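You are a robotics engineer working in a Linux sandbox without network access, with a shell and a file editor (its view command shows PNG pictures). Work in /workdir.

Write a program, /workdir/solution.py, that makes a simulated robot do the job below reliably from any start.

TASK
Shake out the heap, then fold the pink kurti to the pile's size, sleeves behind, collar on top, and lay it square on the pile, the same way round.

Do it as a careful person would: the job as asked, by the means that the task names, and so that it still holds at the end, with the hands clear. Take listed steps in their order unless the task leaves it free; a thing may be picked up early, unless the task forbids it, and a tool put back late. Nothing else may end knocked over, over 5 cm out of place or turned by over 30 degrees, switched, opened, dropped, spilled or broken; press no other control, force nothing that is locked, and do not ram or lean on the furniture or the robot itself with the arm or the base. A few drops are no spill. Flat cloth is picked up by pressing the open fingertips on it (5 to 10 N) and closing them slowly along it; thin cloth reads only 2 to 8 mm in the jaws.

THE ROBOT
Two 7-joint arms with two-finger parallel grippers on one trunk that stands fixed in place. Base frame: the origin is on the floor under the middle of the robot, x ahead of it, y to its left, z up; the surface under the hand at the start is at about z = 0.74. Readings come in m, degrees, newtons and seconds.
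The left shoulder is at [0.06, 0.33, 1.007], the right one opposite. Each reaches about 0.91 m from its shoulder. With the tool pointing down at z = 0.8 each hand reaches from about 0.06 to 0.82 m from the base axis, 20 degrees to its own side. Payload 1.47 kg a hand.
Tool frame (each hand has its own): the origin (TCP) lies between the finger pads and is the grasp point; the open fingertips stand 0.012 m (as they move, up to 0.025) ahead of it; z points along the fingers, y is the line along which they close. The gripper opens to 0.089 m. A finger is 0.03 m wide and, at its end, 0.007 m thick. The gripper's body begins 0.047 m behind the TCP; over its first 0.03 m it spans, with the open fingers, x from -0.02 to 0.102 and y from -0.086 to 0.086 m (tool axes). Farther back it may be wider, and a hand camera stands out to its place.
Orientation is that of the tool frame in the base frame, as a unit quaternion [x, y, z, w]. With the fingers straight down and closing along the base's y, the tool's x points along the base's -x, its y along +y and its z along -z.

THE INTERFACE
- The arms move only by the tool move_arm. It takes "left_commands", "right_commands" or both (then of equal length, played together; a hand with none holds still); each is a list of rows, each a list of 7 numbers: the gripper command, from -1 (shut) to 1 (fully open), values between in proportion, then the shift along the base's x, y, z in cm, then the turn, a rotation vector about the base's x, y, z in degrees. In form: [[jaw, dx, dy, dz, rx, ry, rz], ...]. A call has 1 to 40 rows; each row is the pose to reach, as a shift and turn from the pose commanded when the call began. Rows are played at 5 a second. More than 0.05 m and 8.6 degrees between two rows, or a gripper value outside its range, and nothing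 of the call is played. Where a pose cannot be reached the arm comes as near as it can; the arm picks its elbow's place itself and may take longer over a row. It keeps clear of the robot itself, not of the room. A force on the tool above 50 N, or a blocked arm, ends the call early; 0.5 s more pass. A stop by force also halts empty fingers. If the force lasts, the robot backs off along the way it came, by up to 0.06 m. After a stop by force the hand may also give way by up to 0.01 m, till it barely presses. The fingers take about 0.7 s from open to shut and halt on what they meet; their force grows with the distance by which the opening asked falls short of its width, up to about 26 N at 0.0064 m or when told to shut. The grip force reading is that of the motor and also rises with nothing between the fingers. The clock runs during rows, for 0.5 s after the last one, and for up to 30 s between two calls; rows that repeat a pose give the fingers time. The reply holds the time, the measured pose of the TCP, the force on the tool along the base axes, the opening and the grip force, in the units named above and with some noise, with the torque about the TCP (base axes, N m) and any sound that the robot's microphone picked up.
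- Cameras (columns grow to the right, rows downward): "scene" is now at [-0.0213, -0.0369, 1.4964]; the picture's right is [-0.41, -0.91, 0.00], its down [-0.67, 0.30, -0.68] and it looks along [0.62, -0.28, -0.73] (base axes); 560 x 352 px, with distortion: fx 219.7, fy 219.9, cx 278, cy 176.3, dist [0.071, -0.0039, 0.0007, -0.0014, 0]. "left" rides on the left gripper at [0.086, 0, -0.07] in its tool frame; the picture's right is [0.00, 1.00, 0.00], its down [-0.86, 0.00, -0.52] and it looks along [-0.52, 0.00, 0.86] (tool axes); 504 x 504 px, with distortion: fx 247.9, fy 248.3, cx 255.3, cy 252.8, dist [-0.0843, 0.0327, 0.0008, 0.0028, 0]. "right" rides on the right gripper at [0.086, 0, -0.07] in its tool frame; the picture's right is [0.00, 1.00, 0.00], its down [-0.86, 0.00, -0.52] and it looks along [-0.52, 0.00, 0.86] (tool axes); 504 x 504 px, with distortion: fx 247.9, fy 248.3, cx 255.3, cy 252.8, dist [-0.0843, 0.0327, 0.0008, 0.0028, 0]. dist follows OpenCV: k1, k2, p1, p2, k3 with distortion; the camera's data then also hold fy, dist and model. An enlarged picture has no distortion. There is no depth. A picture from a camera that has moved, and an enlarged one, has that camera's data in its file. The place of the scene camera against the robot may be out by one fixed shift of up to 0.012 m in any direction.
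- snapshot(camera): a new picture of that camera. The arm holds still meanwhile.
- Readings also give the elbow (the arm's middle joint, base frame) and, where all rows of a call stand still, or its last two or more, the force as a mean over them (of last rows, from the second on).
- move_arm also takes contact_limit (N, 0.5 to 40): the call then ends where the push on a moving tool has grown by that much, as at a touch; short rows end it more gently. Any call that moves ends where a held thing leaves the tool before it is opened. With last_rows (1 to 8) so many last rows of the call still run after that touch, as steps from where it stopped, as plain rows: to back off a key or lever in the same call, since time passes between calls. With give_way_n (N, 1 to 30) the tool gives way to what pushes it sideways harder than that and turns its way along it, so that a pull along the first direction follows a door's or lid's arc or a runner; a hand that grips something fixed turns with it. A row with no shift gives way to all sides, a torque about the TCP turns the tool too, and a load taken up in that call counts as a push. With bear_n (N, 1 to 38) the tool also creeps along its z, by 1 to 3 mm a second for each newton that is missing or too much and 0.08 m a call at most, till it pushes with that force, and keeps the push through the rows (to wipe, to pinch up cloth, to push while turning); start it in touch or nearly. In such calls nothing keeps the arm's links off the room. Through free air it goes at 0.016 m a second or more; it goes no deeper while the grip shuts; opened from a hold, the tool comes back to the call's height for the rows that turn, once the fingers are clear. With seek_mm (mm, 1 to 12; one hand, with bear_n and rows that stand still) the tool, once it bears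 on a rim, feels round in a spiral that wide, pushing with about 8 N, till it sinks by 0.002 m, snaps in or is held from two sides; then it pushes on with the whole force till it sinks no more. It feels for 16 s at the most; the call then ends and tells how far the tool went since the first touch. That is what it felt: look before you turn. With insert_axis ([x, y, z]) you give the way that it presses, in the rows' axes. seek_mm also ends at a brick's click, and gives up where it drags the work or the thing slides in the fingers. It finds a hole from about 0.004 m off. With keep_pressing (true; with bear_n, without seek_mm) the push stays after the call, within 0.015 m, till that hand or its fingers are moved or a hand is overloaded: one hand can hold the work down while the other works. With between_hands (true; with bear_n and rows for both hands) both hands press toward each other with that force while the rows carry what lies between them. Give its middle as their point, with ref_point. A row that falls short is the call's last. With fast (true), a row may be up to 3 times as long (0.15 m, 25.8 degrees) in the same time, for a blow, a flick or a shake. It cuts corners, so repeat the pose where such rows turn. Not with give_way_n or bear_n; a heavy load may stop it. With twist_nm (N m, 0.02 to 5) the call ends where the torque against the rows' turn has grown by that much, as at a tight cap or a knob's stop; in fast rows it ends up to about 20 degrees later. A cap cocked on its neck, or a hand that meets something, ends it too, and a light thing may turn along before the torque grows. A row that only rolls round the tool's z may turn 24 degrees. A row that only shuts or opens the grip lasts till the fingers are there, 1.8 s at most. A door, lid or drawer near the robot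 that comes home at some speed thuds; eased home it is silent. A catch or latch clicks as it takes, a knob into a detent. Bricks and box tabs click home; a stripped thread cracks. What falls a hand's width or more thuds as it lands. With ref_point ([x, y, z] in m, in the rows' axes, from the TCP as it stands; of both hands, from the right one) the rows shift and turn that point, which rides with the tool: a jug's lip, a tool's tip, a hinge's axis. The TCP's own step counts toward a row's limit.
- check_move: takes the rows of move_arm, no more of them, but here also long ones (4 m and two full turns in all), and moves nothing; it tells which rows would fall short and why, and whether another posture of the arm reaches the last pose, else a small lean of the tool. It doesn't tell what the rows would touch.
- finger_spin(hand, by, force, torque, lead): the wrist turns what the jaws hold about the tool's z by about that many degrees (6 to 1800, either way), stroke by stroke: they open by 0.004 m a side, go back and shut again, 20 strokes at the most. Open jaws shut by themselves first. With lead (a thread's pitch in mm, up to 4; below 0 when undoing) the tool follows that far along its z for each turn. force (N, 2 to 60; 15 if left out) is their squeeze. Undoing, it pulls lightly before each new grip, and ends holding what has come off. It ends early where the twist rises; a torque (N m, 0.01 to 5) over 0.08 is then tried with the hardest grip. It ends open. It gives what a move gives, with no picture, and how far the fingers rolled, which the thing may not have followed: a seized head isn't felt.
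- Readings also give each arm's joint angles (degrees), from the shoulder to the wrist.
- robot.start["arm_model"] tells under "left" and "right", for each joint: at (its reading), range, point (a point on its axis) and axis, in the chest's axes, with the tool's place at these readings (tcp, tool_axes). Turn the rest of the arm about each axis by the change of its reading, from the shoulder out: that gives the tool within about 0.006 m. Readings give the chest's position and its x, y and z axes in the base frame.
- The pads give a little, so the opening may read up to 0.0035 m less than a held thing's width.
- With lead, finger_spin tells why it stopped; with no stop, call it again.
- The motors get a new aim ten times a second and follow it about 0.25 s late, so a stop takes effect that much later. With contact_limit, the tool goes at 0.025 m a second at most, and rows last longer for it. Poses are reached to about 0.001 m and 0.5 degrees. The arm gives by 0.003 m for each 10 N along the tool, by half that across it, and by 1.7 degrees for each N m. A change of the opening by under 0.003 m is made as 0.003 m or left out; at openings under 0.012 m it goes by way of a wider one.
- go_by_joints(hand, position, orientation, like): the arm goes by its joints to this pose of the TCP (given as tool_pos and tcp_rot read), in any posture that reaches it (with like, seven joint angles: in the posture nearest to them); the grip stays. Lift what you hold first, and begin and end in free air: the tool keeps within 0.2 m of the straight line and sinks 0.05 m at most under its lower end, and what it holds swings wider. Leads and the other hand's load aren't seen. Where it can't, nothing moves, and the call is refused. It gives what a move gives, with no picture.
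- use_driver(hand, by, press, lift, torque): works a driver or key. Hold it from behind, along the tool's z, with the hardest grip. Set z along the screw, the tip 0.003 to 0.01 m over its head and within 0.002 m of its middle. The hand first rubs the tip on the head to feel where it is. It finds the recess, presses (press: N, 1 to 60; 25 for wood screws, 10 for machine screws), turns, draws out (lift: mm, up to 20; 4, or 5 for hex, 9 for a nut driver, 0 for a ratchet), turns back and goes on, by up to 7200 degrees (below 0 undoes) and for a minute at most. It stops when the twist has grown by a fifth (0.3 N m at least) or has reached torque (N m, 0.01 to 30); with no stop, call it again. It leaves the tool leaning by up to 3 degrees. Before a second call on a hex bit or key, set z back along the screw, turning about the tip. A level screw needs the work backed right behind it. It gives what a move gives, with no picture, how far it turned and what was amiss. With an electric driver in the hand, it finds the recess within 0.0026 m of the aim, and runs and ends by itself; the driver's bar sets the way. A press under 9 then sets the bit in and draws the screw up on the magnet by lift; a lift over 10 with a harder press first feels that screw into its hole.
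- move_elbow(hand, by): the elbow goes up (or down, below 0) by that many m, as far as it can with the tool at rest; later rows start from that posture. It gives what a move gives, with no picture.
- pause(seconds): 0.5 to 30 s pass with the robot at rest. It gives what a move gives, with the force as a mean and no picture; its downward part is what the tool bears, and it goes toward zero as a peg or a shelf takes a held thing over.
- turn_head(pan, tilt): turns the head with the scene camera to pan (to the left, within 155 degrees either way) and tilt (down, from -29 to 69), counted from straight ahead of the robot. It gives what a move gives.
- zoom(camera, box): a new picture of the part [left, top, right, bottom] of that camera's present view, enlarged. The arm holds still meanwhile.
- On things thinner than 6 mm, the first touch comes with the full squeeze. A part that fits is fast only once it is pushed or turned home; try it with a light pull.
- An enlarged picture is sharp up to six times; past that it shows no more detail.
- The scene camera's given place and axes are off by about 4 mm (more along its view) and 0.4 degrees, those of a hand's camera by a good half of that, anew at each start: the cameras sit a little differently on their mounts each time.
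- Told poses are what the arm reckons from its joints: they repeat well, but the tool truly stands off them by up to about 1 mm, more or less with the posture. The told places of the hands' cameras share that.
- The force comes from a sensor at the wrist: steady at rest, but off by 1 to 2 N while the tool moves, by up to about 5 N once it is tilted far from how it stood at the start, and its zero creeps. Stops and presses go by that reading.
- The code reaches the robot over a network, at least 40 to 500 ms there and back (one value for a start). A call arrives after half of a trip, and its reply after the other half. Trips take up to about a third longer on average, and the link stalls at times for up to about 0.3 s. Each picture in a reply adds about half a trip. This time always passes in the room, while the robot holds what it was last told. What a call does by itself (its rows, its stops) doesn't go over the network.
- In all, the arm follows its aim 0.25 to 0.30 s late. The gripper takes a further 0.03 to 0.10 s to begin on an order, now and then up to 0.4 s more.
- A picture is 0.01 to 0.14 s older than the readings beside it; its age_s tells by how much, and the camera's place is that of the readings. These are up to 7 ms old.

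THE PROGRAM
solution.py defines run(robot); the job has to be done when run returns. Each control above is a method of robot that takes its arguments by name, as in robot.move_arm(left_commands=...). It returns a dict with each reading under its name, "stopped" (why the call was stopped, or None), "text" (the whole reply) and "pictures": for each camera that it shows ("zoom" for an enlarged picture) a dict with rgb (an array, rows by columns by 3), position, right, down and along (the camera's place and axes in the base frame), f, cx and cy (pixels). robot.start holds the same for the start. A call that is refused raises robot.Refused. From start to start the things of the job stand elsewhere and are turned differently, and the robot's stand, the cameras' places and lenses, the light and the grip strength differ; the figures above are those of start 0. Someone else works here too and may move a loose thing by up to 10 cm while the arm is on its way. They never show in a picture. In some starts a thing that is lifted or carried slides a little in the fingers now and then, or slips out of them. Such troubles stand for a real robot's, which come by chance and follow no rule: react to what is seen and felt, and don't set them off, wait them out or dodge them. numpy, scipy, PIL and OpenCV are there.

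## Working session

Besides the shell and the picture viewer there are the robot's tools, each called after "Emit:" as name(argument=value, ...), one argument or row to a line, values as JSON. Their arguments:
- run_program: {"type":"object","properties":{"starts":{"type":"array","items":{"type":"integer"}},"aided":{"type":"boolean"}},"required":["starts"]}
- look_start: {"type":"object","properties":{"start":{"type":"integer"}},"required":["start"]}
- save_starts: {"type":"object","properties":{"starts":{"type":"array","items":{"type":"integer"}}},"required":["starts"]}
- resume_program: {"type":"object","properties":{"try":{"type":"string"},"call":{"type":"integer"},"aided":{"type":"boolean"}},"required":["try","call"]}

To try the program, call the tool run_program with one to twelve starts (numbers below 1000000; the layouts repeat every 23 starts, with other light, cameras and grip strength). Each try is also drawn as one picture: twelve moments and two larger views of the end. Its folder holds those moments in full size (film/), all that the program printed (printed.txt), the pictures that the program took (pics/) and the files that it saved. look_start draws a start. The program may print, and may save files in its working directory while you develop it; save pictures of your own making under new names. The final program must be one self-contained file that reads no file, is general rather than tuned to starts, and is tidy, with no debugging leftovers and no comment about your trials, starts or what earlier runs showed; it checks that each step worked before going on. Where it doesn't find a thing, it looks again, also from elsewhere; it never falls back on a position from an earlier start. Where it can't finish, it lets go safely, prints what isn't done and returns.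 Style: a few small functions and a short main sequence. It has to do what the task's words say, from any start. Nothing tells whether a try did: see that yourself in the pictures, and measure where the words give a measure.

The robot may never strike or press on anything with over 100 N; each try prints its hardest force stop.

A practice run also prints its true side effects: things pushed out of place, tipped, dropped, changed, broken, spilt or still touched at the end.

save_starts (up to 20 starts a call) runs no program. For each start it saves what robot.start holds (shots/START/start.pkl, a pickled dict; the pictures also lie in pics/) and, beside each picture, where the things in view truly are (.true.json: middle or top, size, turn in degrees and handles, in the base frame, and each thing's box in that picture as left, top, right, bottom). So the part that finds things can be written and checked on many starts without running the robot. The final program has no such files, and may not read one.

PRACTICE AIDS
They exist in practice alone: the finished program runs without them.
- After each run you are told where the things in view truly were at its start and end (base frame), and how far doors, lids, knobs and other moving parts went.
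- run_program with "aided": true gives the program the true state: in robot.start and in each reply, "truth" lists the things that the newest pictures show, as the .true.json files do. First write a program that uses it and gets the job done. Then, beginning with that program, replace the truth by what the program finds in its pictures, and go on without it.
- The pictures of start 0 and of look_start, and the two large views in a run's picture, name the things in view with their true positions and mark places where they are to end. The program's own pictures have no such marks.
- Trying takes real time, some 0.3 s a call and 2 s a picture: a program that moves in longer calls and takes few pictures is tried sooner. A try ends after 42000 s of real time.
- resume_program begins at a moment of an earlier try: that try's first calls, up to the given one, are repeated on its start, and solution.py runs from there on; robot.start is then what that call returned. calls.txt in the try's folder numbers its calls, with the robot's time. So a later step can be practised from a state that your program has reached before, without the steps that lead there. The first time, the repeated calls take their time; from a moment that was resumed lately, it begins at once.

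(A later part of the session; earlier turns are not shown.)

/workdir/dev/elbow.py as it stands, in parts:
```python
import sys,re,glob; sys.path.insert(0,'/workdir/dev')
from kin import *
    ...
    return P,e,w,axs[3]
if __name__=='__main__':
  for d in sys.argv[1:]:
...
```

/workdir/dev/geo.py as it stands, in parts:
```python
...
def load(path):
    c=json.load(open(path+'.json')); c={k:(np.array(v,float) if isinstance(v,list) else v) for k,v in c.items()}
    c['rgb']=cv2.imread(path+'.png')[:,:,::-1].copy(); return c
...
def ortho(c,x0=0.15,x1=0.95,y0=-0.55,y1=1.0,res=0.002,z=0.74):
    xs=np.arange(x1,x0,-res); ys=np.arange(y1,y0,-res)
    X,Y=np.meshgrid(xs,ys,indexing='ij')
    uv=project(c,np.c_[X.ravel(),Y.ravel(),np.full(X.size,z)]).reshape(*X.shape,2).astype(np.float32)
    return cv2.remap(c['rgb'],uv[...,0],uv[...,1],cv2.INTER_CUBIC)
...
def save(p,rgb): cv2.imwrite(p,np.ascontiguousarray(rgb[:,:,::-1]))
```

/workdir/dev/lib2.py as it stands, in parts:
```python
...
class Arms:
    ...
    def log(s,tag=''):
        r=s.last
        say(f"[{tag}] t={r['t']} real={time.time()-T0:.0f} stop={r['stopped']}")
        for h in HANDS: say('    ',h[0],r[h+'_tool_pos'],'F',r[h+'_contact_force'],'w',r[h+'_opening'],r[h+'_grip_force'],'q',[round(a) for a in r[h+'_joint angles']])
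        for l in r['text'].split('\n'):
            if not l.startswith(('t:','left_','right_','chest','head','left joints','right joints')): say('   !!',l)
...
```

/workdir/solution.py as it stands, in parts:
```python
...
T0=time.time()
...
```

View /workdir/viz/a.png

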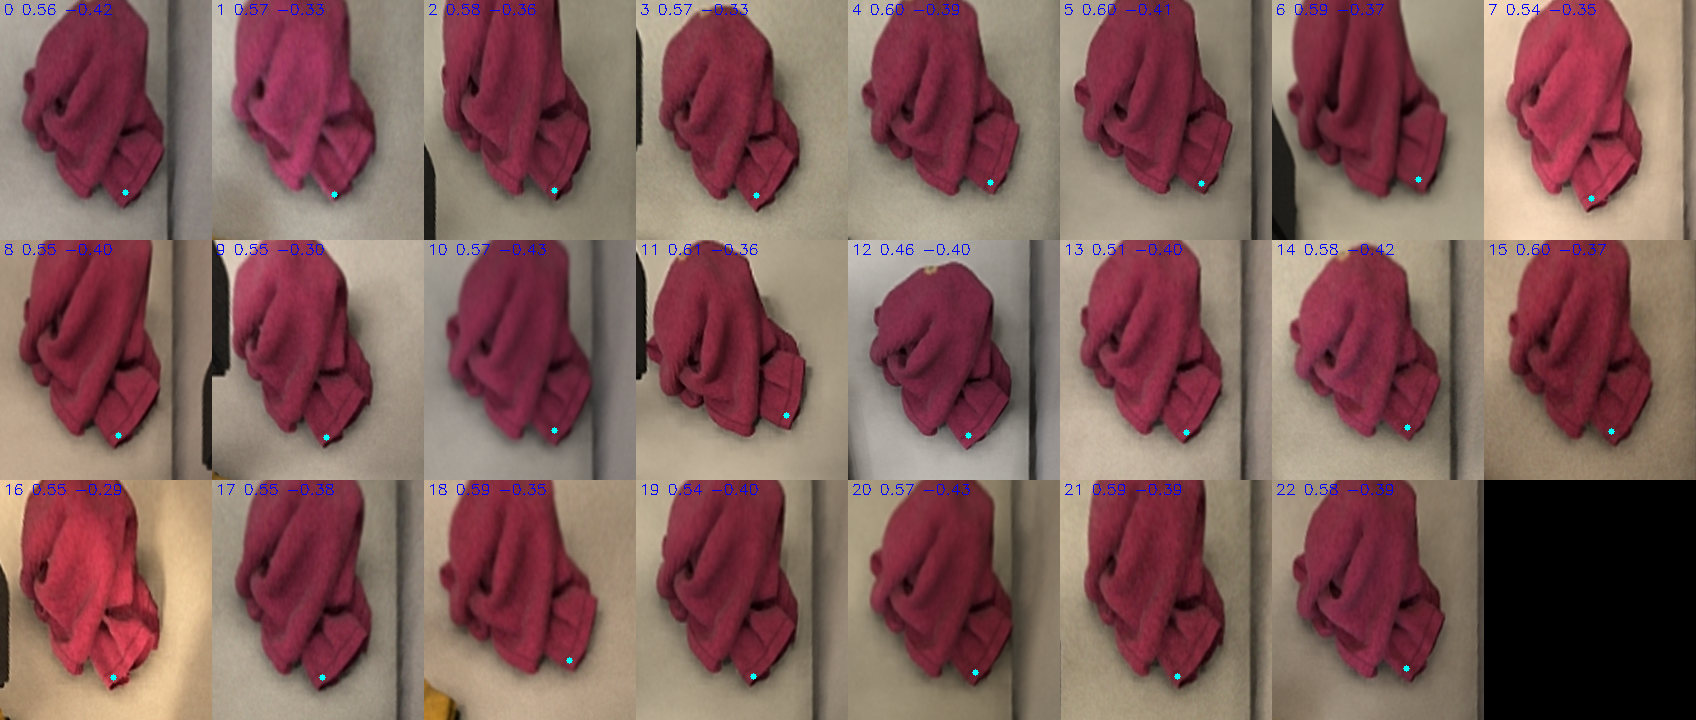

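```bash
mkdir -p /workdir/dev/src; cd /workdir; cat > dev/src/a_head.py <<'E'
"""Shake out the pink kurti, fold it to the size of the pile and lay it on the pile."""
from types import SimpleNamespace

import cv2
import numpy as np
from scipy import ndimage
from scipy.spatial import cKDTree
from scipy.spatial.transform import Rotation

HANDS = ("left", "right")
SIDE = {"left": 1, "right": -1}
SHOULDER = {"left": np.array([0.06, 0.33, 1.007]), "right": np.array([0.06, -0.33, 1.007])}
TABLE = 0.74

# Top views cover the table with square cells: rows run along x, columns along y.
CELL = 0.002
CORNER = np.array([0.14, -0.52])
CELLS = CORNER + CELL * np.stack(np.mgrid[:430, :690], -1)

# Half of the kurti's pattern, as (down from the neck, out from the middle), and its edges' names.
HALF = np.array([(0.012, 0), (0.009, 0.03), (0, 0.053), (0.038, 0.133), (0.104, 0.249),
                 (0.19, 0.2), (0.179, 0.159), (0.424, 0.158), (0.424, 0)])
EDGES = ("neck", "neck", "shoulder", "sleeve", "sleeve", "sleeve", "side", "hem")
LENGTH = HALF[-1, 0]


class Mishap(Exception):
    """A step did not work."""


def heading(vector):
    return np.degrees(np.arctan2(vector[1], vector[0]))


def towards(angle):
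    return np.array([np.cos(np.radians(angle)), np.sin(np.radians(angle))])


def turned(angle):
    """Rows: the direction of the angle, and the direction to the left of it."""
    return np.array([towards(angle), towards(angle + 90)])


def wrap(angle, period=360):
    return (angle + period / 2) % period - period / 2


def norm(vector):
    return np.linalg.norm(vector, axis=-1)
E
cat > dev/src/b_see.py <<'E'


# ---------------------------------------------------------------- seeing

def top_view(picture, height):
    """A hand camera's picture on a level plane: which cells are seen, pink, yellow or green."""
    axes = np.array([picture[k] for k in ("right", "down", "along")])
    rays = (np.dstack([CELLS, np.full(CELLS.shape[:2], height)]) - picture["position"]) @ axes.T
    x, y = np.clip(np.moveaxis(rays[..., :2] / np.maximum(rays[..., 2:], 1e-3), -1, 0), -2, 2)
    k1, k2, p1, p2, k3 = picture["dist"]
    r2 = x * x + y * y
    bulge = 1 + k1 * r2 + k2 * r2 ** 2 + k3 * r2 ** 3
    col = picture["cx"] + picture["f"] * (x * bulge + 2 * p1 * x * y + p2 * (r2 + 2 * x * x))
    row = picture["cy"] + picture["fy"] * (y * bulge + 2 * p2 * x * y + p1 * (r2 + 2 * y * y))
    image = np.asarray(picture["rgb"], np.float32)
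    above_fingers = 0.57 * image.shape[0]
    seen = (r2 < 3) & (col > 1) & (col < image.shape[1] - 2) & (row > 1) & (row < above_fingers)
    rgb = cv2.remap(image, col.astype(np.float32), row.astype(np.float32), cv2.INTER_LINEAR)
    rgb = cv2.GaussianBlur(rgb, (0, 0), 0.6) + 4
    darkest = rgb[seen].min(1)
    rgb /= np.median(rgb[seen][darkest > 0.7 * np.percentile(darkest, 90)], axis=0)
    red, blue = np.log(rgb[..., 0] / rgb[..., 1]), np.log(rgb[..., 2] / rgb[..., 1])
    pink = seen & (red > 0.72) & (blue > 0.1)
    pink = seen & (red > 0.42) & (blue > 0) & grow(ndimage.binary_opening(pink), 0.004)
    return SimpleNamespace(seen=seen, pink=pink, light=rgb.mean(2), rgb=rgb,
                           yellow=seen & (red > -0.05) & (blue < -0.45),
                           green=seen & (red < -0.3) & (blue < -0.15),
                           warm=seen & (red > 0.1) & (blue < -0.1) & (rgb[..., 0] > 0.45))


def grow(mask, by):
    return cv2.distanceTransform((~mask).astype(np.uint8), cv2.DIST_L2, 5) <= by / CELL


def biggest(mask):
    labels, count = ndimage.label(mask)
    return labels == 1 + np.argmax(np.bincount(labels.ravel())[1:]) if count else mask


def area(mask):
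    return mask.sum() * CELL ** 2


def sample(image, points):
    cells = (np.asarray(points) - CORNER) / CELL
    return ndimage.map_coordinates(image.astype(np.float32), np.moveaxis(cells, -1, 0), order=1)


def find_cloth(view):
    """The kurti in a top view: its cells, its outline with outward normals, its embroidery."""
    pile = biggest(view.yellow)
    pile = grow(pile, 0.008) if area(pile) > 0.003 else np.zeros_like(pile)
    stitches = view.warm & ~pile & grow(view.pink, 0.008)
    mask = biggest(view.pink | stitches)
    if area(mask & view.pink) < 0.002:
        return None
    mask = ndimage.binary_fill_holes(mask)
    soft = cv2.GaussianBlur(mask.astype(np.float32), (0, 0), 2)
    contours = cv2.findContours(mask.astype(np.uint8), cv2.RETR_EXTERNAL, cv2.CHAIN_APPROX_NONE)[0]
    outline = CORNER + CELL * max(contours, key=len)[::2, 0, ::-1]
    normals = -np.stack([sample(slope, outline) for slope in np.gradient(soft)], -1)
    normals /= norm(normals)[:, None] + 1e-9
    in_view = sample(view.seen, outline + 0.006 * normals) > 0.9
    return SimpleNamespace(mask=mask, cells=CELLS[mask], middle=CELLS[mask].mean(0),
                           outline=outline[in_view], normals=normals[in_view], whole=in_view.all(),
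                           stitches=CELLS[stitches & ~view.pink & (soft > 0.9)], view=view)


def corners(cloth, radius=0.026):
    """Where the outline comes to a point: the tip, the way into the cloth, and how blunt it is."""
    tree = cKDTree(cloth.cells)
    near = tree.query_ball_point(cloth.outline, radius)
    blunt = np.array([len(cells) for cells in near]) * CELL ** 2 / (np.pi * radius ** 2)
    found = []
    for i in np.argsort(blunt):
        tip = cloth.outline[i]
        if (blunt[i] < 0.42 or not found) and all(norm(tip - c.tip) > 0.04 for c in found):
            inward = cloth.cells[near[i]].mean(0) - tip
            found.append(SimpleNamespace(tip=tip, inward=inward / norm(inward), blunt=blunt[i]))
    return found


def draw_pattern():
    """Points along the pattern's edges, with their outward normals and their edges' names."""
    points, normals, names = [], [], []
    for a, b, name in zip(HALF, HALF[1:], EDGES):
        count = int(norm(b - a) / 0.005)
        for side in (1, -1):
            points += [(a + (b - a) * (k + 0.5) / count) * (1, side) for k in range(count)]
            normals += [towards(heading(b - a) + 90) * (1, side)] * count
            names += [name] * count
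    shape = np.vstack([HALF, HALF[-2:0:-1] * (1, -1)]).astype(np.float32)
    grid = np.mgrid[0:LENGTH:0.008, -0.248:0.25:0.008].reshape(2, -1).T
    inside = grid[[cv2.pointPolygonTest(shape, tuple(p), True) > 0.006 for p in grid]]
    return SimpleNamespace(points=np.array(points), normals=np.array(normals),
                           names=np.array(names), inside=inside)


PATTERN = draw_pattern()


def rough_fits(cloth, weights, keep=16):
    """Places (neck, angle) of the pattern for which much of the outline votes."""
    found = []
    for angle in range(0, 360, 8):
        axes = turned(angle)
        i, j = np.nonzero((PATTERN.normals @ axes @ cloth.normals.T > 0.94) & (weights > 0)[:, None])
        necks = cloth.outline[j] - PATTERN.points[i] @ axes - cloth.middle
        votes = np.histogram2d(*necks.T, bins=120, range=[(-0.48, 0.48)] * 2, weights=weights[i])[0]
        votes = ndimage.gaussian_filter(votes, 0.9)
        peaks = np.argwhere((votes == ndimage.maximum_filter(votes, 7)) & (votes > 0.6 * votes.max()))
        found += [(votes[tuple(p)], cloth.middle - 0.476 + 0.008 * p, angle) for p in peaks]
    kept = []
    for _, neck, angle in sorted(found, key=lambda f: -f[0]):
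        if len(kept) < keep and all(norm(neck - n) > 0.06 or abs(wrap(angle - a)) > 20 for n, a in kept):
            kept.append((neck, angle))
    return kept


def refine_fit(cloth, weights, neck, angle):
    """Slide the pattern on to the outline. Tells also how well each of its points lies there."""
    tree = cKDTree(np.hstack([cloth.outline, 0.018 * cloth.normals]))
    for reach in (0.02, 0.016, 0.013, 0.011, 0.01, 0.01, 0.01, 0.01):
        arms, normals = PATTERN.points @ turned(angle), PATTERN.normals @ turned(angle)
        apart, nearest = tree.query(np.hstack([neck + arms, 0.018 * normals]))
        met = np.exp(-0.5 * (apart / reach) ** 2)
        rows = np.c_[normals, arms[:, 0] * normals[:, 1] - arms[:, 1] * normals[:, 0]]
        gaps = ((cloth.outline[nearest] - neck - arms) * normals).sum(1)
        weighted = rows.T * met * weights
        step = np.linalg.solve(weighted @ rows + np.diag([0.5, 0.5, 0.01]), weighted @ gaps)
        neck, angle = neck + step[:2], angle + np.degrees(step[2])
    return SimpleNamespace(neck=neck, angle=wrap(angle), met=met,
                           place=lambda points: neck + np.asarray(points) @ turned(angle),
                           own=lambda points: (points - neck) @ turned(angle).T)


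def fit_pattern(cloth, end):
    """The best place of the pattern's collar end or hem end on a cloth that may be partly folded."""
    down = PATTERN.points[:, 0]
    if end == "collar":
        weights = np.select([down < 0.04, down < 0.192, down < 0.3], [2.0, 1.0, 0.5], 0.15)
        inside = PATTERN.inside[(PATTERN.inside[:, 0] < 0.2) & (abs(PATTERN.inside[:, 1]) < 0.13)]
    else:
        weights = np.select([down > 0.42, down > 0.28, down > 0.192], [1.0, 1.0, 0.5], 0.0)
        inside = PATTERN.inside[PATTERN.inside[:, 0] > 0.28]
    fits = [refine_fit(cloth, weights, *rough) for rough in rough_fits(cloth, weights)]
    for fit in fits:
        stitches = fit.own(cloth.stitches)
        on_chest = (abs(stitches[:, 0] - 0.155) < 0.1) & (abs(stitches[:, 1]) < 0.075)
        fit.face_up = on_chest.sum() > 30
        fit.filled = sample(cloth.mask, fit.place(inside)).mean()
        fit.score = fit.met @ weights / weights.sum() - (1 - fit.filled)
        if end == "collar":
            fit.score += 0.3 * (on_chest.sum() - (~on_chest).sum()) / max(len(stitches), 400)
    return max(fits, key=lambda fit: fit.score)
E
cat > dev/fits.py <<'E'
import sys,glob,json,time; sys.path.insert(0,'/workdir/dev')
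import geo
exec(open('/workdir/dev/src/a_head.py').read()); exec(open('/workdir/dev/src/b_see.py').read())
def view_of(f,z=0.744):
    c=geo.load(f[:-4])
    if 'dist' not in c:
        c['dist']=np.zeros(5); c['fy']=c['f']; c['rgb']=np.vstack([c['rgb'],c['rgb']*0])
    return top_view(c,z)
def px(p): return tuple(int(v) for v in ((np.asarray(p)-CORNER)/CELL)[::-1])
def base(view): return np.clip(view.rgb*190*np.where(view.seen,1,0.6)[...,None],0,255).astype(np.uint8).copy()
def crop(im,box=(0.16,0.82,-0.08,0.68),text='',s=1.0):
    a=px((box[0],box[2])); b=px((box[1],box[3])); im=im[a[1]:b[1],a[0]:b[0]][::-1,::-1].copy()
    if s!=1: im=cv2.resize(im,None,fx=s,fy=s,interpolation=cv2.INTER_AREA if s<1 else cv2.INTER_CUBIC)
    for k,t in enumerate(text.split('\n')): cv2.putText(im,t,(3,12+13*k),0,0.42,(0,0,200),1)
    return im
def tile(ims,n,out='viz/a.png'):
    ims=ims+[ims[0]*0]*(-len(ims)%n); geo.save(out,np.vstack([np.hstack(ims[i:i+n]) for i in range(0,len(ims),n)]))
def name(f): return f.split('/')[1].replace('start','')+':'+f.split('/')[-1][:3]
def show_fits(fs,n=6,s=0.8):
    ims=[]
    for f in fs:
        v=view_of(f); c=find_cloth(v); im=base(v); text=name(f)
        if c:
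            for end,col in (('hem',(0,200,0)),('collar',(0,0,255))):
                fit=fit_pattern(c,end); text+='\n%s %.2f f%.2f %s'%(end,fit.score,fit.filled,'up' if fit.face_up else '')
                for p,m,q in zip(fit.place(PATTERN.points),fit.met,PATTERN.points):
                    if (q[0]>0.25)==(end=='hem'): cv2.circle(im,px(p),1 if m>0.5 else 0,col,-1)
            for k in corners(c): cv2.circle(im,px(k.tip),3,(0,255,255),1)
        ims.append(crop(im,text=text,s=s))
    tile(ims,n)
if __name__=='__main__':
    t=time.time(); fs=[f for a in sys.argv[1:] for f in sorted(glob.glob(a))]; show_fits(fs); print(len(fs),time.time()-t)
E
python3 dev/fits.py 'runs/008_start[139]/pics/0[23]*zoom.png' 'runs/008_start[12]6/pics/0[234]*zoom.png' 'runs/008_start39/pics/0[23]*zoom.png' 'runs/008_start[39]*/pics/05*left.png'
```

```text
18 5.414105415344238
```

View /workdir/viz/a.png

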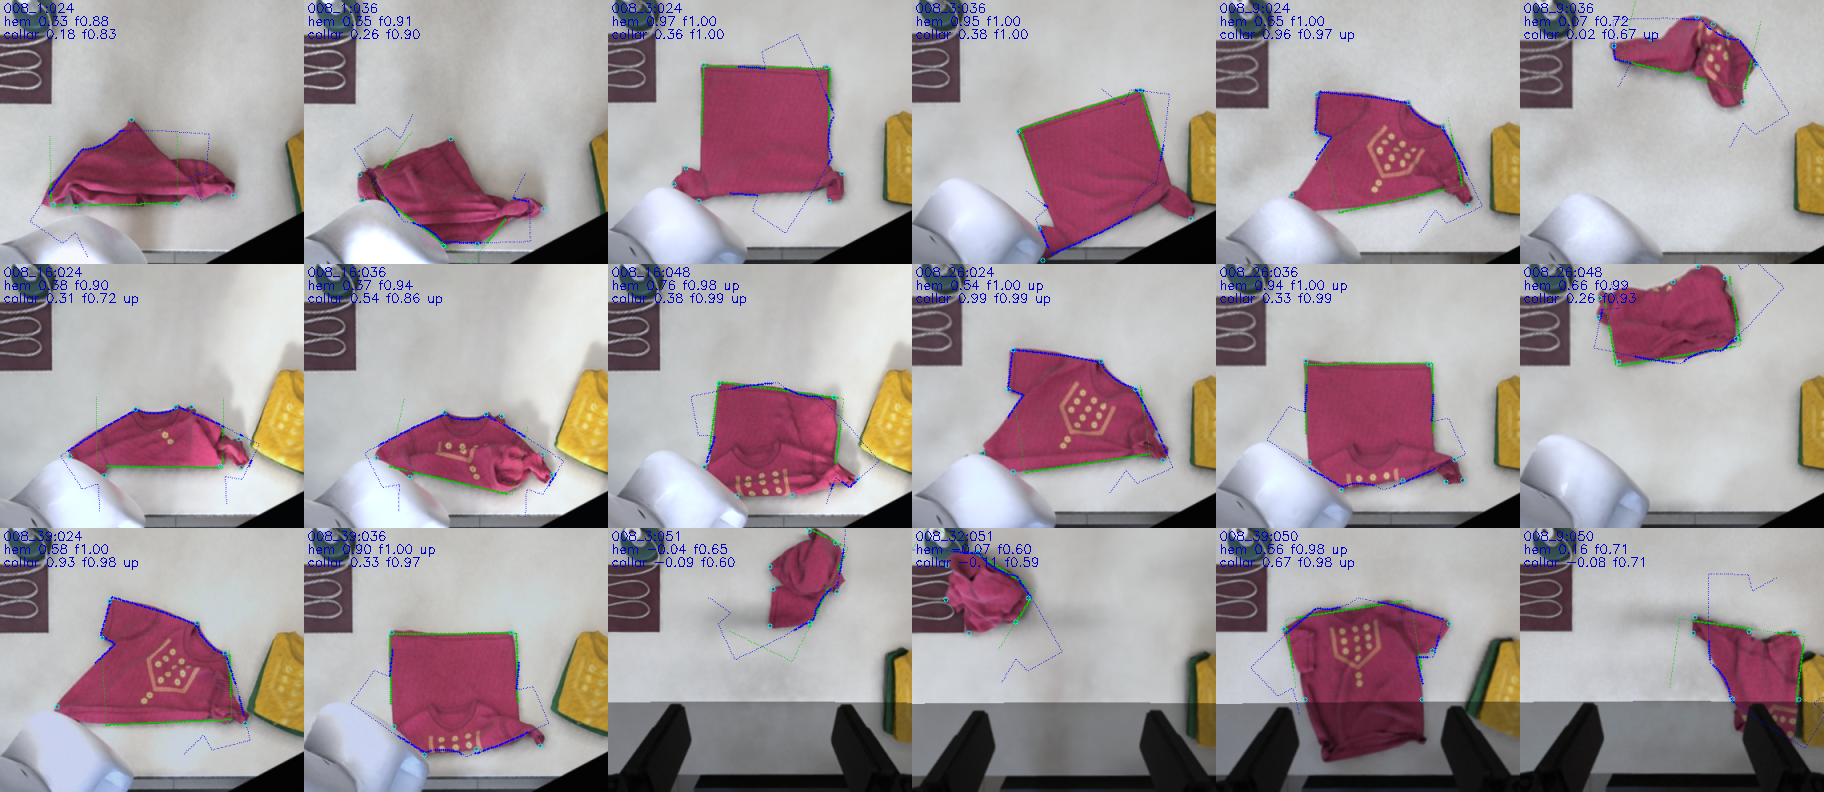

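```bash
cd /workdir; cat > /tmp/heap2.py <<'E'
import sys; sys.path.insert(0,'dev')
from fits import *
ims=[];pims=[]
for s in range(23):
    f=f'shots/{s}/pics/000_right.png'
    c=geo.load(f[:-4]); 
    T=json.load(open(f'shots/{s}/pics/000_scene.true.json'))['things']
    t=[x for x in json.load(open(f[:-4]+'.true.json'))['things'] if x['name']=='pink kurti'][0]
    v=view_of(f); cl=find_cloth(v)
    if cl is None: print(s,'none'); continue
    ks=corners(cl); S=np.array(t['own_corners'][2][:2])
    print(s,cl.whole,[(round(norm(k.tip-S),3),round(k.blunt,2)) for k in ks])
    y=[x for x in T if 'yellow' in x['name']][0]; x0,y0,_=y['centre']
    for cam in ('left',):
        pims.append(geo.ortho(geo.load(f'shots/{s}/pics/000_{cam}'),x0-0.16,x0+0.16,y0-0.16,y0+0.16,0.0015,0.782)[:212,:212])
pims+=[pims[0]*0]*(24-len(pims))
geo.save('viz/a.png',np.vstack([np.hstack(pims[i:i+8]) for i in (0,8,16)]))
E
python3 /tmp/heap2.py | sed 's/np.float64//g'; python3 - <<'E'
import pickle
r=pickle.load(open('/workdir/shots/0/start.pkl','rb'))
print({k:(type(v).__name__) for k,v in r.items()}); print({k:type(v).__name__ for k,v in r['pictures']['left'].items()})
E
```

```text
0 none
1 none
2 none
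3 False [((0.081), (0.23)), ((0.103), (0.31)), ((0.019), (0.31)), ((0.055), (0.32))]
4 none
5 none
6 none
7 none
8 none
9 False [((0.079), (0.19)), ((0.103), (0.23)), ((0.057), (0.31)), ((0.012), (0.31))]
10 none
11 False [((0.158), (0.2)), ((0.038), (0.29)), ((0.017), (0.3)), ((0.057), (0.31))]
12 False [((0.017), (0.28)), ((0.216), (0.33)), ((0.176), (0.33)), ((0.061), (0.34)), ((0.166), (0.4))]
13 none
14 False [((0.17), (0.23)), ((0.015), (0.29)), ((0.054), (0.31)), ((0.092), (0.35)), ((0.134), (0.4))]
15 none
16 none
17 none
18 none
19 none
20 none
21 none
22 none
{'stopped': 'NoneType', 'text': 'str', 't': 'float', 'left_tool_pos': 'list', 'left_tcp_rot': 'list', 'left_contact_force': 'list', 'left_moment': 'list', 'left_opening': 'float', 'left_grip_force': 'float', 'left_joint angles': 'list', 'left_elbow': 'list', 'right_tool_pos': 'list', 'right_tcp_rot': 'list', 'right_contact_force': 'list', 'right_moment': 'list', 'right_opening': 'float', 'right_grip_force': 'float', 'right_joint angles': 'list', 'right_elbow': 'list', 'chest position': 'list', 'chest axes': 'list', 'head pan, tilt': 'list', 'pictures': 'dict', 'arm_model': 'dict'}
{'position': 'ndarray', 'right': 'ndarray', 'down': 'ndarray', 'along': 'ndarray', 'f': 'float', 'cx': 'float', 'cy': 'float', 'fy': 'float', 'dist': 'ndarray', 'model': 'str', 'age_s': 'float', 'rgb': 'ndarray'}
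```

View /workdir/viz/a.png

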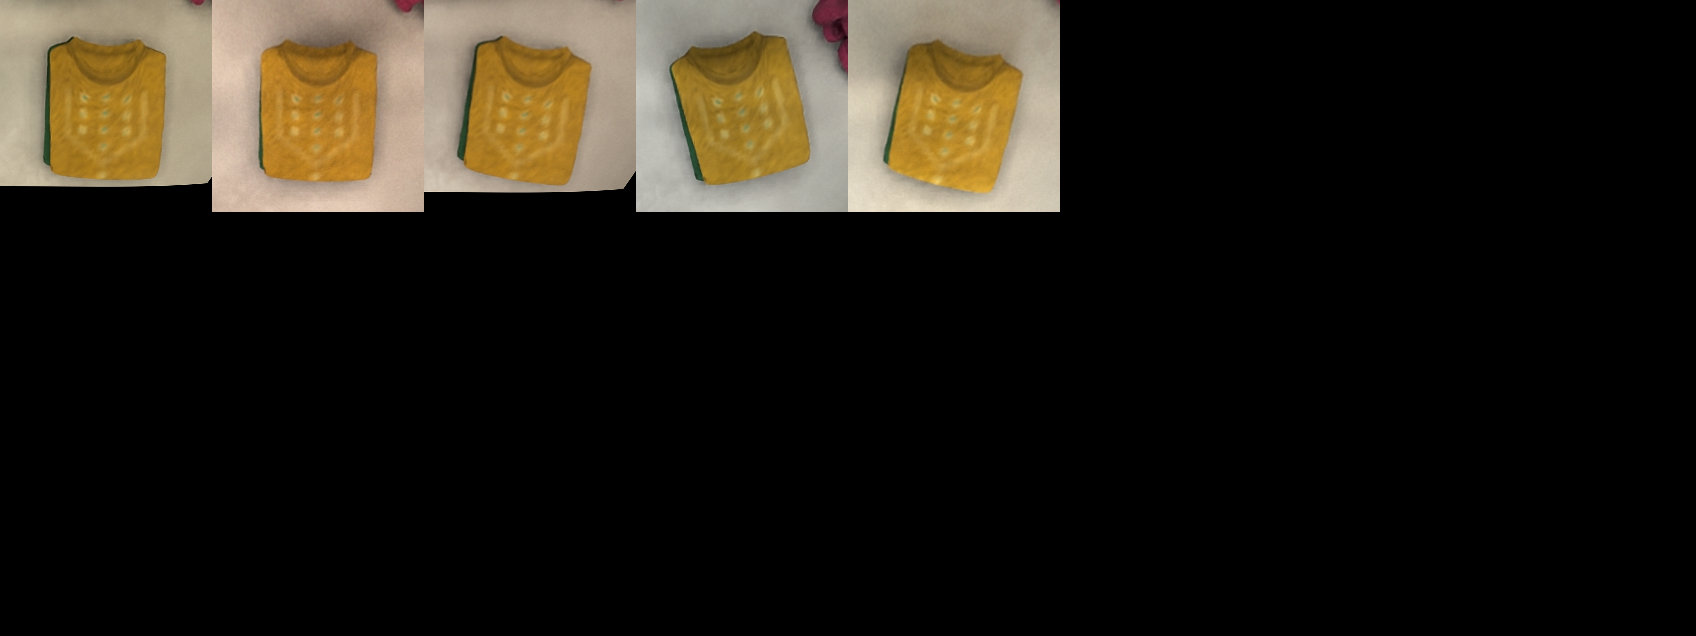

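```bash
cd /workdir; cat > dev/src/c_move.py <<'E'


# ---------------------------------------------------------------- moving
# A pose is an array: the fingertips' middle (3), the heading of the hand's camera side (1),
# the fingers' lean toward x and y in degrees (2), and the gap between the fingers (1).

def pose(spot, z, camera=0.0, lean=(0.0, 0.0), gap=0.0):
    return np.array([*spot, z, camera, *lean, gap], float)


def tool_turn(p):
    return (Rotation.from_rotvec([p[5], -p[4], 0], degrees=True)
            * Rotation.from_euler("xz", [180, p[3]], degrees=True))


def tips_ahead(gap):
    """How far the fingertips stand ahead of the tool's centre point; they swing on an arc."""
    return np.sqrt(0.055 ** 2 - (gap / 2 - 0.009) ** 2) - 0.03


def tool_centre(p):
    return p[:3] - tool_turn(p).apply([0, 0, tips_ahead(p[6])])


def overreach(hand, p):
    """1 where the wrist would be too far out or at the shelf, -1 where too near, else 0."""
    fingers = tool_turn(p).apply([0, 0, 1.0])
    wrist = p[:3] - 0.27 * fingers
    out = wrist - SHOULDER[hand]
    span = np.hypot(out @ fingers, norm(np.cross(out, fingers)) - 0.076)
    at_shelf = wrist[0] > np.interp(wrist[2], [1.14, 1.26], [0.8, 0.55])
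    return 1 if span > 0.615 or at_shelf else -1 if span < 0.16 else 0


def within_reach(hand, p):
    """The same pose, leant away from or toward the shoulder as far as the arm needs."""
    p = p.copy()
    for _ in range(40):
        wrong = overreach(hand, p)
        if not wrong:
            break
        p[4:6] += 2 * wrong * towards(heading(p[:3] - SHOULDER[hand]))
    return p


class Arms:
    """Moves both arms through poses and keeps the latest readings."""

    def __init__(self, robot):
        self.robot = robot
        self.poses = {hand: pose((0, 0), 0, -180, gap=0.089) for hand in HANDS}
        self.take(robot.start)

    def take(self, reply):
        """Go on from where a reply finds the hands."""
        self.reading = reply
        for hand, old in self.poses.items():
            turn = Rotation.from_quat(reply[hand + "_tcp_rot"])
            fingers = turn.apply([0, 0, 1.0])
            lean = np.degrees(np.arccos(np.clip(-fingers[2], -1, 1))) * towards(heading(fingers))
            upright = Rotation.from_rotvec([-lean[1], lean[0], 0], degrees=True) * turn
            camera = old[3] + wrap(heading(upright.apply([1.0, 0, 0])) - old[3])
            tips = np.array(reply[hand + "_tool_pos"]) + fingers * tips_ahead(old[6])
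            self.poses[hand] = pose(tips[:2], tips[2], camera, lean, old[6])

    def here(self, hand, by=(0, 0, 0), gap=None):
        p = self.poses[hand].copy()
        p[:3] += by
        p[6] = p[6] if gap is None else gap
        return p

    def rows_to(self, start, goals, step, turn, rows):
        """Poses for each hand, in step with each other, from the start to the goals."""
        shares = np.linspace(0, 1, 17)
        ways = {h: np.array([p] + [within_reach(h, p + s * (goals.get(h, p) - p)) for s in shares[1:]])
                for h, p in start.items()}
        efforts = [np.maximum(norm(d[:, :3]) / step, (norm(d[:, 3:6]) + 0.1 * norm(d[:, 4:6])) / turn)
                   for d in (np.diff(way, axis=0) for way in ways.values())]
        effort = np.r_[0, np.cumsum(np.max(efforts, axis=0) + 1e-3)]
        marks = np.linspace(0, effort[-1], max(rows, int(effort[-1]) + 1) + 1)[1:]
        return {h: list(np.array([np.interp(marks, effort, part) for part in way.T]).T)
                for h, way in ways.items()}

    def go(self, *legs, step=0.04, rows=1, **options):
        """Move through legs, each a dict of poses by hand, at most `step` metres to a row."""
        fast = step > 0.045
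        paths = {hand: [self.poses[hand]] for hand in HANDS if any(hand in leg for leg in legs)}
        for leg in legs:
            ends = {hand: path[-1] for hand, path in paths.items()}
            for hand, more in self.rows_to(ends, leg, step, 22 if fast else 7.5, rows).items():
                paths[hand] += more
        for first in range(1, max(map(len, paths.values())), 40):
            self.play({h: path[first:first + 40] for h, path in paths.items()}, fast=fast, **options)

    def play(self, paths, **options):
        for hand, path in paths.items():
            now = self.poses[hand]
            options[hand + "_commands"] = [
                [2 * p[6] / 0.089 - 1, *100 * (tool_centre(p) - tool_centre(now)),
                 *(tool_turn(p) * tool_turn(now).inv()).as_rotvec(degrees=True)] for p in path]
        self.reading = self.robot.move_arm(**options)
        self.poses.update({hand: path[-1] for hand, path in paths.items()})
        note(self, options)  #DEV
        astray = any(norm(tool_centre(self.poses[h]) - self.reading[h + "_tool_pos"]) > 0.025 for h in paths)
        if self.reading["stopped"] or astray or "bear_n" in options:
            self.take(self.reading)
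        if self.reading["stopped"] or (astray and "bear_n" not in options):
            raise Mishap(self.reading["stopped"] or "an arm fell short")

    def look(self, hand, height=TABLE + 0.004):
        reply = self.robot.snapshot(camera=hand)
        tshow(reply)  #DEV
        return top_view(reply["pictures"][hand], height)
E
cat > dev/src/dev.py <<'E'


import os, time, sys, traceback
LOG=open('log.txt','w',buffering=1); T0=time.time(); TRUTH={}; X={}
np.set_printoptions(precision=3,suppress=True,linewidth=200,legacy='1.25')
def say(*a): print(*a,file=LOG)
def note(A,options={}):
    r=A.reading; f=sys._getframe(); names=[]
    while f and f.f_code.co_name!='run':
        if f.f_code.co_name not in('note','play','go'): names.append(f.f_code.co_name)
        f=f.f_back
    n=max([len(v) for k,v in options.items() if k.endswith('commands')]+[0])
    say(f"[{'<'.join(names)}] t={r['t']} real={time.time()-T0:.0f} rows={n} {'bear' if 'bear_n' in options else ''} stop={r['stopped']}")
    for h in HANDS:
        if h+'_commands' in options or not options:
            say('   ',h[0],A.poses[h],'err',(1000*(r[h+'_tool_pos']-tool_centre(A.poses[h]))).round().astype(int),'F',r[h+'_contact_force'],'w',r[h+'_opening'],r[h+'_grip_force'],'q',[round(a) for a in r[h+'_joint angles']],'el',np.round(r[h+'_elbow'],2))
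    for l in r['text'].split('\n'):
        if not l.startswith(('t:','left_','right_','chest','head','left joints','right joints')): say('   !!',l)
def tshow(r):
    for t in r.get('truth',[]):
        TRUTH[t['name']]=t
        if t['name']=='pink kurti': say('   truth',{a:t.get(a) for a in ('own_corners','neck','lies_open','top_z','centre')})
def variant(tag):
    os.makedirs('/tmp/var',exist_ok=True)
    for i in range(1000):
        try: os.mkdir(f'/tmp/var/{tag}_{i}'); say('variant',i,os.getcwd()); return i
        except FileExistsError: pass
E
cat > dev/build.sh <<'E'
#!/bin/bash
# build.sh part... : development build
cd /workdir/dev/src; cat a_head.py b_see.py c_move.py dev.py "$@" > /workdir/solution.py; cd /tmp; python3 -c "import sys; sys.dont_write_bytecode=True; sys.path.insert(0,'/workdir'); import solution"
E
chmod +x dev/build.sh
cat > dev/src/e9.py <<'E'
def run(robot):
    v=variant('e9'); A=Arms(robot); tshow(robot.start)
    A.go(dict(left=pose((0.44,0.32),1.17,0,(20,0),0.089),right=pose((0.45,-0.28),1.05,-180,(15,0),0.089)),step=0.13)
    A.look('left'); c=find_cloth(A.look('right'))
    S=np.array(TRUTH['pink kurti']['own_corners'][2][:2])
    say('corners',[(k.tip-S,round(k.blunt,2)) for k in corners(c)],c.whole)
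    k=min(corners(c),key=lambda k:norm(k.tip-S)); g=k.tip+0.025*k.inward
    lean=(0,-[10,15,20][v%3])
    try:
        A.go(dict(right=pose((0.48,-0.25),0.98,90,lean,0.05)),dict(right=pose(g,0.88,90,lean,0.05)),step=0.13)
        c=find_cloth(A.look('right'))
        say('corners',[(k.tip-S,round(k.blunt,2)) for k in corners(c)],c.whole)
        A.go(dict(right=pose(g,0.80,90,lean,0.05)),step=0.02)
        A.go(dict(right=pose(g+(0,0.04),0.95,90,lean,0.05)),dict(right=pose((0.5,-0.25),1.26,90,lean,0.05)),step=0.09)
        if v%2: A.take(robot.move_elbow(hand='right',by=0.15)); note(A)
        A.go(dict(left=pose((0.28,0.68),1.0,30,gap=0.05),right=pose((0.45,0.05),1.27,60,gap=0.05)),dict(right=pose((0.42,0.42),1.24,60,gap=0.05)),step=0.1)
        A.go(dict(right=pose((0.44,0.02),0.86,30,gap=0.05)),step=0.08)
    except Mishap as e: say('MISHAP',e)
    if v<3:
      for mid in [[(0.27,0.32),(0.46,-0.15)],[(0.46,0.3),(0.25,-0.1)],[(0.63,0.28),(0.56,-0.1)]][v]:
        for cl,cr,ll,lr in ((0,0,0,0),(0,0,15,15),(90,-90,0,0),(90,-90,10,10),(90,-90,20,20),(90,-90,20,0),(45,-45,15,15),(90,45,15,15)):
            try: A.go(dict(left=pose((mid[0],mid[1]+0.17),0.9,cl,(0,-ll),0.04),right=pose((mid[0],mid[1]-0.13),0.9,cr,(0,lr),0.04)),step=0.13)
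            except Mishap as e: say('CM mishap',mid,cl,cr,ll,lr,e); continue
            rows=lambda s:[[2*0.04/0.089-1,0,s*k,0,0,0,0] for k in range(1,13)]
            r=robot.check_move(left_commands=rows(-1),right_commands=rows(0.7))
            say('CM',mid,cl,cr,ll,lr,r['text'][:200].replace('\n',' '))
E
dev/build.sh e9.py
```

```text
(no output)
```

Emit:
run_program(
  starts=[0,2,5,8,10,11,12,14,16,18,20,22],
  aided=true,
)

```text
start 0: the program ran to its end; ended at 8 s after 4 calls; force stops 0; side effects: none; picture: runs/009_start0/film.png
truly, at the start (base frame, m): pink kurti middle [0.662, -0.377, 0.772], its own corners (two of the hem, then the upper outer ends) [[0.661, -0.298, 0.741], [0.666, -0.371, 0.741], [0.562, -0.422, 0.741], [0.742, -0.326, 0.741]], the middle of its top edge [0.636, -0.46, 0.745], 21% lying open; folded yellow kurti middle [0.389, -0.077, 0.771], turned -81.0 degrees; folded green kurti middle [0.4, -0.066, 0.75], turned -83.0 degrees
truly, at the end (base frame, m): pink kurti middle [0.662, -0.377, 0.772], its own corners (two of the hem, then the upper outer ends) [[0.661, -0.298, 0.741], [0.666, -0.371, 0.741], [0.562, -0.422, 0.741], [0.742, -0.326, 0.741]], the middle of its top edge [0.636, -0.46, 0.745], 21% lying open; folded yellow kurti middle [0.389, -0.077, 0.771], turned -81.0 degrees; folded green kurti middle [0.4, -0.066, 0.75], turned -83.0 degrees

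start 2: the program ran to its end; ended at 22 s after 9 calls; force stops 0; side effects: none; picture: runs/009_start2/film.png
truly, at the start (base frame, m): pink kurti middle [0.681, -0.305, 0.772], its own corners (two of the hem, then the upper outer ends) [[0.673, -0.226, 0.741], [0.685, -0.298, 0.741], [0.585, -0.358, 0.741], [0.756, -0.246, 0.741]], the middle of its top edge [0.662, -0.389, 0.745], 21% lying open; folded yellow kurti middle [0.401, -0.092, 0.771], turned -89.0 degrees; folded green kurti middle [0.412, -0.088, 0.75], turned -92.0 degrees
truly, at the end (base frame, m): pink kurti middle [0.681, -0.305, 0.772], its own corners (two of the hem, then the upper outer ends) [[0.673, -0.226, 0.741], [0.685, -0.298, 0.741], [0.585, -0.358, 0.741], [0.756, -0.246, 0.741]], the middle of its top edge [0.662, -0.389, 0.745], 21% lying open; folded yellow kurti middle [0.401, -0.092, 0.771], turned -89.0 degrees; folded green kurti middle [0.412, -0.088, 0.75], turned -92.0 degrees; teal end bead middle [0.585, 0.761, 0.749], turned 90.0 degrees

start 5: the program ran to its end; ended at 9 s after 6 calls; force stops 0; side effects: none; picture: runs/009_start5/film.png
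truly, at the start (base frame, m): pink kurti middle [0.686, -0.347, 0.772], its own corners (two of the hem, then the upper outer ends) [[0.666, -0.27, 0.741], [0.688, -0.34, 0.741], [0.599, -0.415, 0.741], [0.75, -0.278, 0.741]], the middle of its top edge [0.68, -0.434, 0.745], 21% lying open; folded yellow kurti middle [0.443, -0.08, 0.771], turned -64.0 degrees; folded green kurti middle [0.45, -0.075, 0.75], turned -67.0 degrees
truly, at the end (base frame, m): pink kurti middle [0.686, -0.347, 0.772], its own corners (two of the hem, then the upper outer ends) [[0.666, -0.27, 0.741], [0.688, -0.34, 0.741], [0.599, -0.415, 0.741], [0.75, -0.278, 0.741]], the middle of its top edge [0.68, -0.434, 0.745], 21% lying open; folded yellow kurti middle [0.443, -0.08, 0.771], turned -64.0 degrees; folded green kurti middle [0.45, -0.075, 0.75], turned -67.0 degrees

start 8: the program ran to its end; ended at 8 s after 4 calls; force stops 0; side effects: none; picture: runs/009_start8/film.png
truly, at the start (base frame, m): pink kurti middle [0.656, -0.368, 0.772], its own corners (two of the hem, then the upper outer ends) [[0.662, -0.289, 0.741], [0.66, -0.362, 0.741], [0.552, -0.404, 0.741], [0.739, -0.323, 0.741]], the middle of its top edge [0.623, -0.448, 0.745], 21% lying open; folded yellow kurti middle [0.449, -0.1, 0.771], turned -62.0 degrees; folded green kurti middle [0.456, -0.096, 0.75], turned -65.0 degrees
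truly, at the end (base frame, m): pink kurti middle [0.656, -0.368, 0.772], its own corners (two of the hem, then the upper outer ends) [[0.662, -0.289, 0.741], [0.66, -0.362, 0.741], [0.552, -0.404, 0.741], [0.739, -0.323, 0.741]], the middle of its top edge [0.623, -0.448, 0.745], 21% lying open; folded yellow kurti middle [0.449, -0.1, 0.771], turned -62.0 degrees; folded green kurti middle [0.456, -0.096, 0.75], turned -65.0 degrees

start 10: the program ran to its end; ended at 8 s after 4 calls; force stops 0; side effects: none; picture: runs/009_start10/film.png
truly, at the start (base frame, m): pink kurti middle [0.663, -0.378, 0.772], its own corners (two of the hem, then the upper outer ends) [[0.656, -0.299, 0.741], [0.667, -0.371, 0.741], [0.567, -0.431, 0.741], [0.738, -0.32, 0.741]], the middle of its top edge [0.644, -0.462, 0.745], 20% lying open; folded yellow kurti middle [0.433, -0.093, 0.771], turned -109.0 degrees; folded green kurti middle [0.442, -0.091, 0.75], turned -111.0 degrees
truly, at the end (base frame, m): pink kurti middle [0.663, -0.378, 0.772], its own corners (two of the hem, then the upper outer ends) [[0.656, -0.299, 0.741], [0.667, -0.371, 0.741], [0.567, -0.431, 0.741], [0.738, -0.32, 0.741]], the middle of its top edge [0.644, -0.462, 0.745], 20% lying open; folded yellow kurti middle [0.433, -0.093, 0.771], turned -109.0 degrees; folded green kurti middle [0.442, -0.091, 0.75], turned -111.0 degrees

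start 11: the program ran to its end; ended at 48 s after 42 calls; force stops 0; side effects: none; picture: runs/009_start11/film.png
truly, at the start (base frame, m): pink kurti middle [0.686, -0.285, 0.772], its own corners (two of the hem, then the upper outer ends) [[0.654, -0.212, 0.741], [0.687, -0.277, 0.741], [0.61, -0.365, 0.741], [0.739, -0.206, 0.741]], the middle of its top edge [0.693, -0.371, 0.745], 21% lying open; folded yellow kurti middle [0.399, -0.14, 0.771], turned -100.0 degrees; folded green kurti middle [0.409, -0.143, 0.75], turned -102.0 degrees
truly, at the end (base frame, m): pink kurti middle [0.686, -0.285, 0.772], its own corners (two of the hem, then the upper outer ends) [[0.654, -0.212, 0.741], [0.687, -0.277, 0.741], [0.61, -0.365, 0.741], [0.739, -0.206, 0.741]], the middle of its top edge [0.693, -0.371, 0.745], 21% lying open; folded yellow kurti middle [0.399, -0.14, 0.771], turned -100.0 degrees; folded green kurti middle [0.409, -0.143, 0.75], turned -102.0 degrees

start 12: the program ran to its end; ended at 43 s after 41 calls; force stops 0; side effects: none; picture: runs/009_start12/film.png
truly, at the start (base frame, m): pink kurti middle [0.563, -0.361, 0.772], its own corners (two of the hem, then the upper outer ends) [[0.567, -0.282, 0.741], [0.567, -0.355, 0.741], [0.459, -0.399, 0.741], [0.646, -0.315, 0.741]], the middle of its top edge [0.531, -0.442, 0.745], 20% lying open; folded yellow kurti middle [0.417, -0.139, 0.771], turned -77.0 degrees; folded green kurti middle [0.427, -0.127, 0.75], turned -79.0 degrees
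truly, at the end (base frame, m): pink kurti middle [0.563, -0.361, 0.772], its own corners (two of the hem, then the upper outer ends) [[0.567, -0.282, 0.741], [0.567, -0.355, 0.741], [0.459, -0.399, 0.741], [0.646, -0.315, 0.741]], the middle of its top edge [0.531, -0.442, 0.745], 20% lying open; folded yellow kurti middle [0.417, -0.139, 0.771], turned -77.0 degrees; folded green kurti middle [0.427, -0.127, 0.75], turned -79.0 degrees

start 14: the program ran to its end; ended at 7 s after 4 calls; force stops 0; side effects: none; picture: runs/009_start14/film.png
truly, at the start (base frame, m): pink kurti middle [0.672, -0.365, 0.772], its own corners (two of the hem, then the upper outer ends) [[0.659, -0.286, 0.741], [0.674, -0.358, 0.741], [0.579, -0.425, 0.741], [0.742, -0.302, 0.741]], the middle of its top edge [0.658, -0.451, 0.745], 21% lying open; folded yellow kurti middle [0.434, -0.116, 0.771], turned -103.0 degrees; folded green kurti middle [0.444, -0.116, 0.75], turned -106.0 degrees
truly, at the end (base frame, m): pink kurti middle [0.672, -0.365, 0.772], its own corners (two of the hem, then the upper outer ends) [[0.659, -0.286, 0.741], [0.674, -0.358, 0.741], [0.579, -0.425, 0.741], [0.742, -0.302, 0.741]], the middle of its top edge [0.658, -0.451, 0.745], 21% lying open; folded yellow kurti middle [0.434, -0.116, 0.771], turned -103.0 degrees; folded green kurti middle [0.444, -0.116, 0.75], turned -106.0 degrees

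start 16: the program ran to its end; ended at 17 s after 9 calls; force stops 0; side effects: none; picture: runs/009_start16/film.png
truly, at the start (base frame, m): pink kurti middle [0.659, -0.266, 0.772], its own corners (two of the hem, then the upper outer ends) [[0.67, -0.187, 0.741], [0.663, -0.26, 0.741], [0.552, -0.295, 0.741], [0.745, -0.227, 0.741]], the middle of its top edge [0.619, -0.343, 0.745], 21% lying open; folded yellow kurti middle [0.409, -0.062, 0.771], turned -114.0 degrees; folded green kurti middle [0.419, -0.058, 0.75], turned -116.0 degrees
truly, at the end (base frame, m): pink kurti middle [0.659, -0.266, 0.772], its own corners (two of the hem, then the upper outer ends) [[0.67, -0.187, 0.741], [0.663, -0.26, 0.741], [0.552, -0.295, 0.741], [0.745, -0.227, 0.741]], the middle of its top edge [0.619, -0.343, 0.745], 21% lying open; folded yellow kurti middle [0.409, -0.062, 0.771], turned -114.0 degrees; folded green kurti middle [0.419, -0.058, 0.75], turned -116.0 degrees; teal end bead middle [0.585, 0.761, 0.749], turned 90.0 degrees

start 18: the program ran to its end; ended at 39 s after 36 calls; force stops 0; side effects: none; picture: runs/009_start18/film.png
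truly, at the start (base frame, m): pink kurti middle [0.676, -0.282, 0.772], its own corners (two of the hem, then the upper outer ends) [[0.652, -0.207, 0.741], [0.678, -0.275, 0.741], [0.593, -0.355, 0.741], [0.737, -0.21, 0.741]], the middle of its top edge [0.675, -0.369, 0.745], 20% lying open; folded yellow kurti middle [0.446, -0.096, 0.771], turned -100.0 degrees; folded green kurti middle [0.456, -0.099, 0.75], turned -102.0 degrees
truly, at the end (base frame, m): pink kurti middle [0.676, -0.282, 0.772], its own corners (two of the hem, then the upper outer ends) [[0.652, -0.207, 0.741], [0.678, -0.275, 0.741], [0.593, -0.355, 0.741], [0.737, -0.21, 0.741]], the middle of its top edge [0.675, -0.369, 0.745], 20% lying open; folded yellow kurti middle [0.446, -0.096, 0.771], turned -100.0 degrees; folded green kurti middle [0.456, -0.099, 0.75], turned -102.0 degrees

start 20: the program ran to its end; ended at 7 s after 4 calls; force stops 0; side effects: none; picture: runs/009_start20/film.png
truly, at the start (base frame, m): pink kurti middle [0.674, -0.382, 0.772], its own corners (two of the hem, then the upper outer ends) [[0.671, -0.303, 0.741], [0.678, -0.375, 0.741], [0.575, -0.43, 0.741], [0.752, -0.328, 0.741]], the middle of its top edge [0.65, -0.465, 0.745], 21% lying open; folded yellow kurti middle [0.344, -0.082, 0.771], turned -95.0 degrees; folded green kurti middle [0.354, -0.084, 0.75], turned -97.0 degrees
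truly, at the end (base frame, m): pink kurti middle [0.674, -0.382, 0.772], its own corners (two of the hem, then the upper outer ends) [[0.671, -0.303, 0.741], [0.678, -0.375, 0.741], [0.575, -0.43, 0.741], [0.752, -0.328, 0.741]], the middle of its top edge [0.65, -0.465, 0.745], 21% lying open; folded yellow kurti middle [0.344, -0.082, 0.771], turned -95.0 degrees; folded green kurti middle [0.354, -0.084, 0.75], turned -97.0 degrees

start 22: the program ran to its end; ended at 8 s after 4 calls; force stops 0; side effects: none; picture: runs/009_start22/film.png
truly, at the start (base frame, m): pink kurti middle [0.672, -0.329, 0.772], its own corners (two of the hem, then the upper outer ends) [[0.66, -0.25, 0.741], [0.675, -0.322, 0.741], [0.578, -0.387, 0.741], [0.743, -0.267, 0.741]], the middle of its top edge [0.657, -0.415, 0.745], 20% lying open; folded yellow kurti middle [0.396, -0.14, 0.771], turned -103.0 degrees; folded green kurti middle [0.405, -0.14, 0.75], turned -106.0 degrees
truly, at the end (base frame, m): pink kurti middle [0.672, -0.329, 0.772], its own corners (two of the hem, then the upper outer ends) [[0.66, -0.25, 0.741], [0.675, -0.322, 0.741], [0.578, -0.387, 0.741], [0.743, -0.267, 0.741]], the middle of its top edge [0.657, -0.415, 0.745], 20% lying open; folded yellow kurti middle [0.396, -0.14, 0.771], turned -103.0 degrees; folded green kurti middle [0.405, -0.14, 0.75], turned -106.0 degrees
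```

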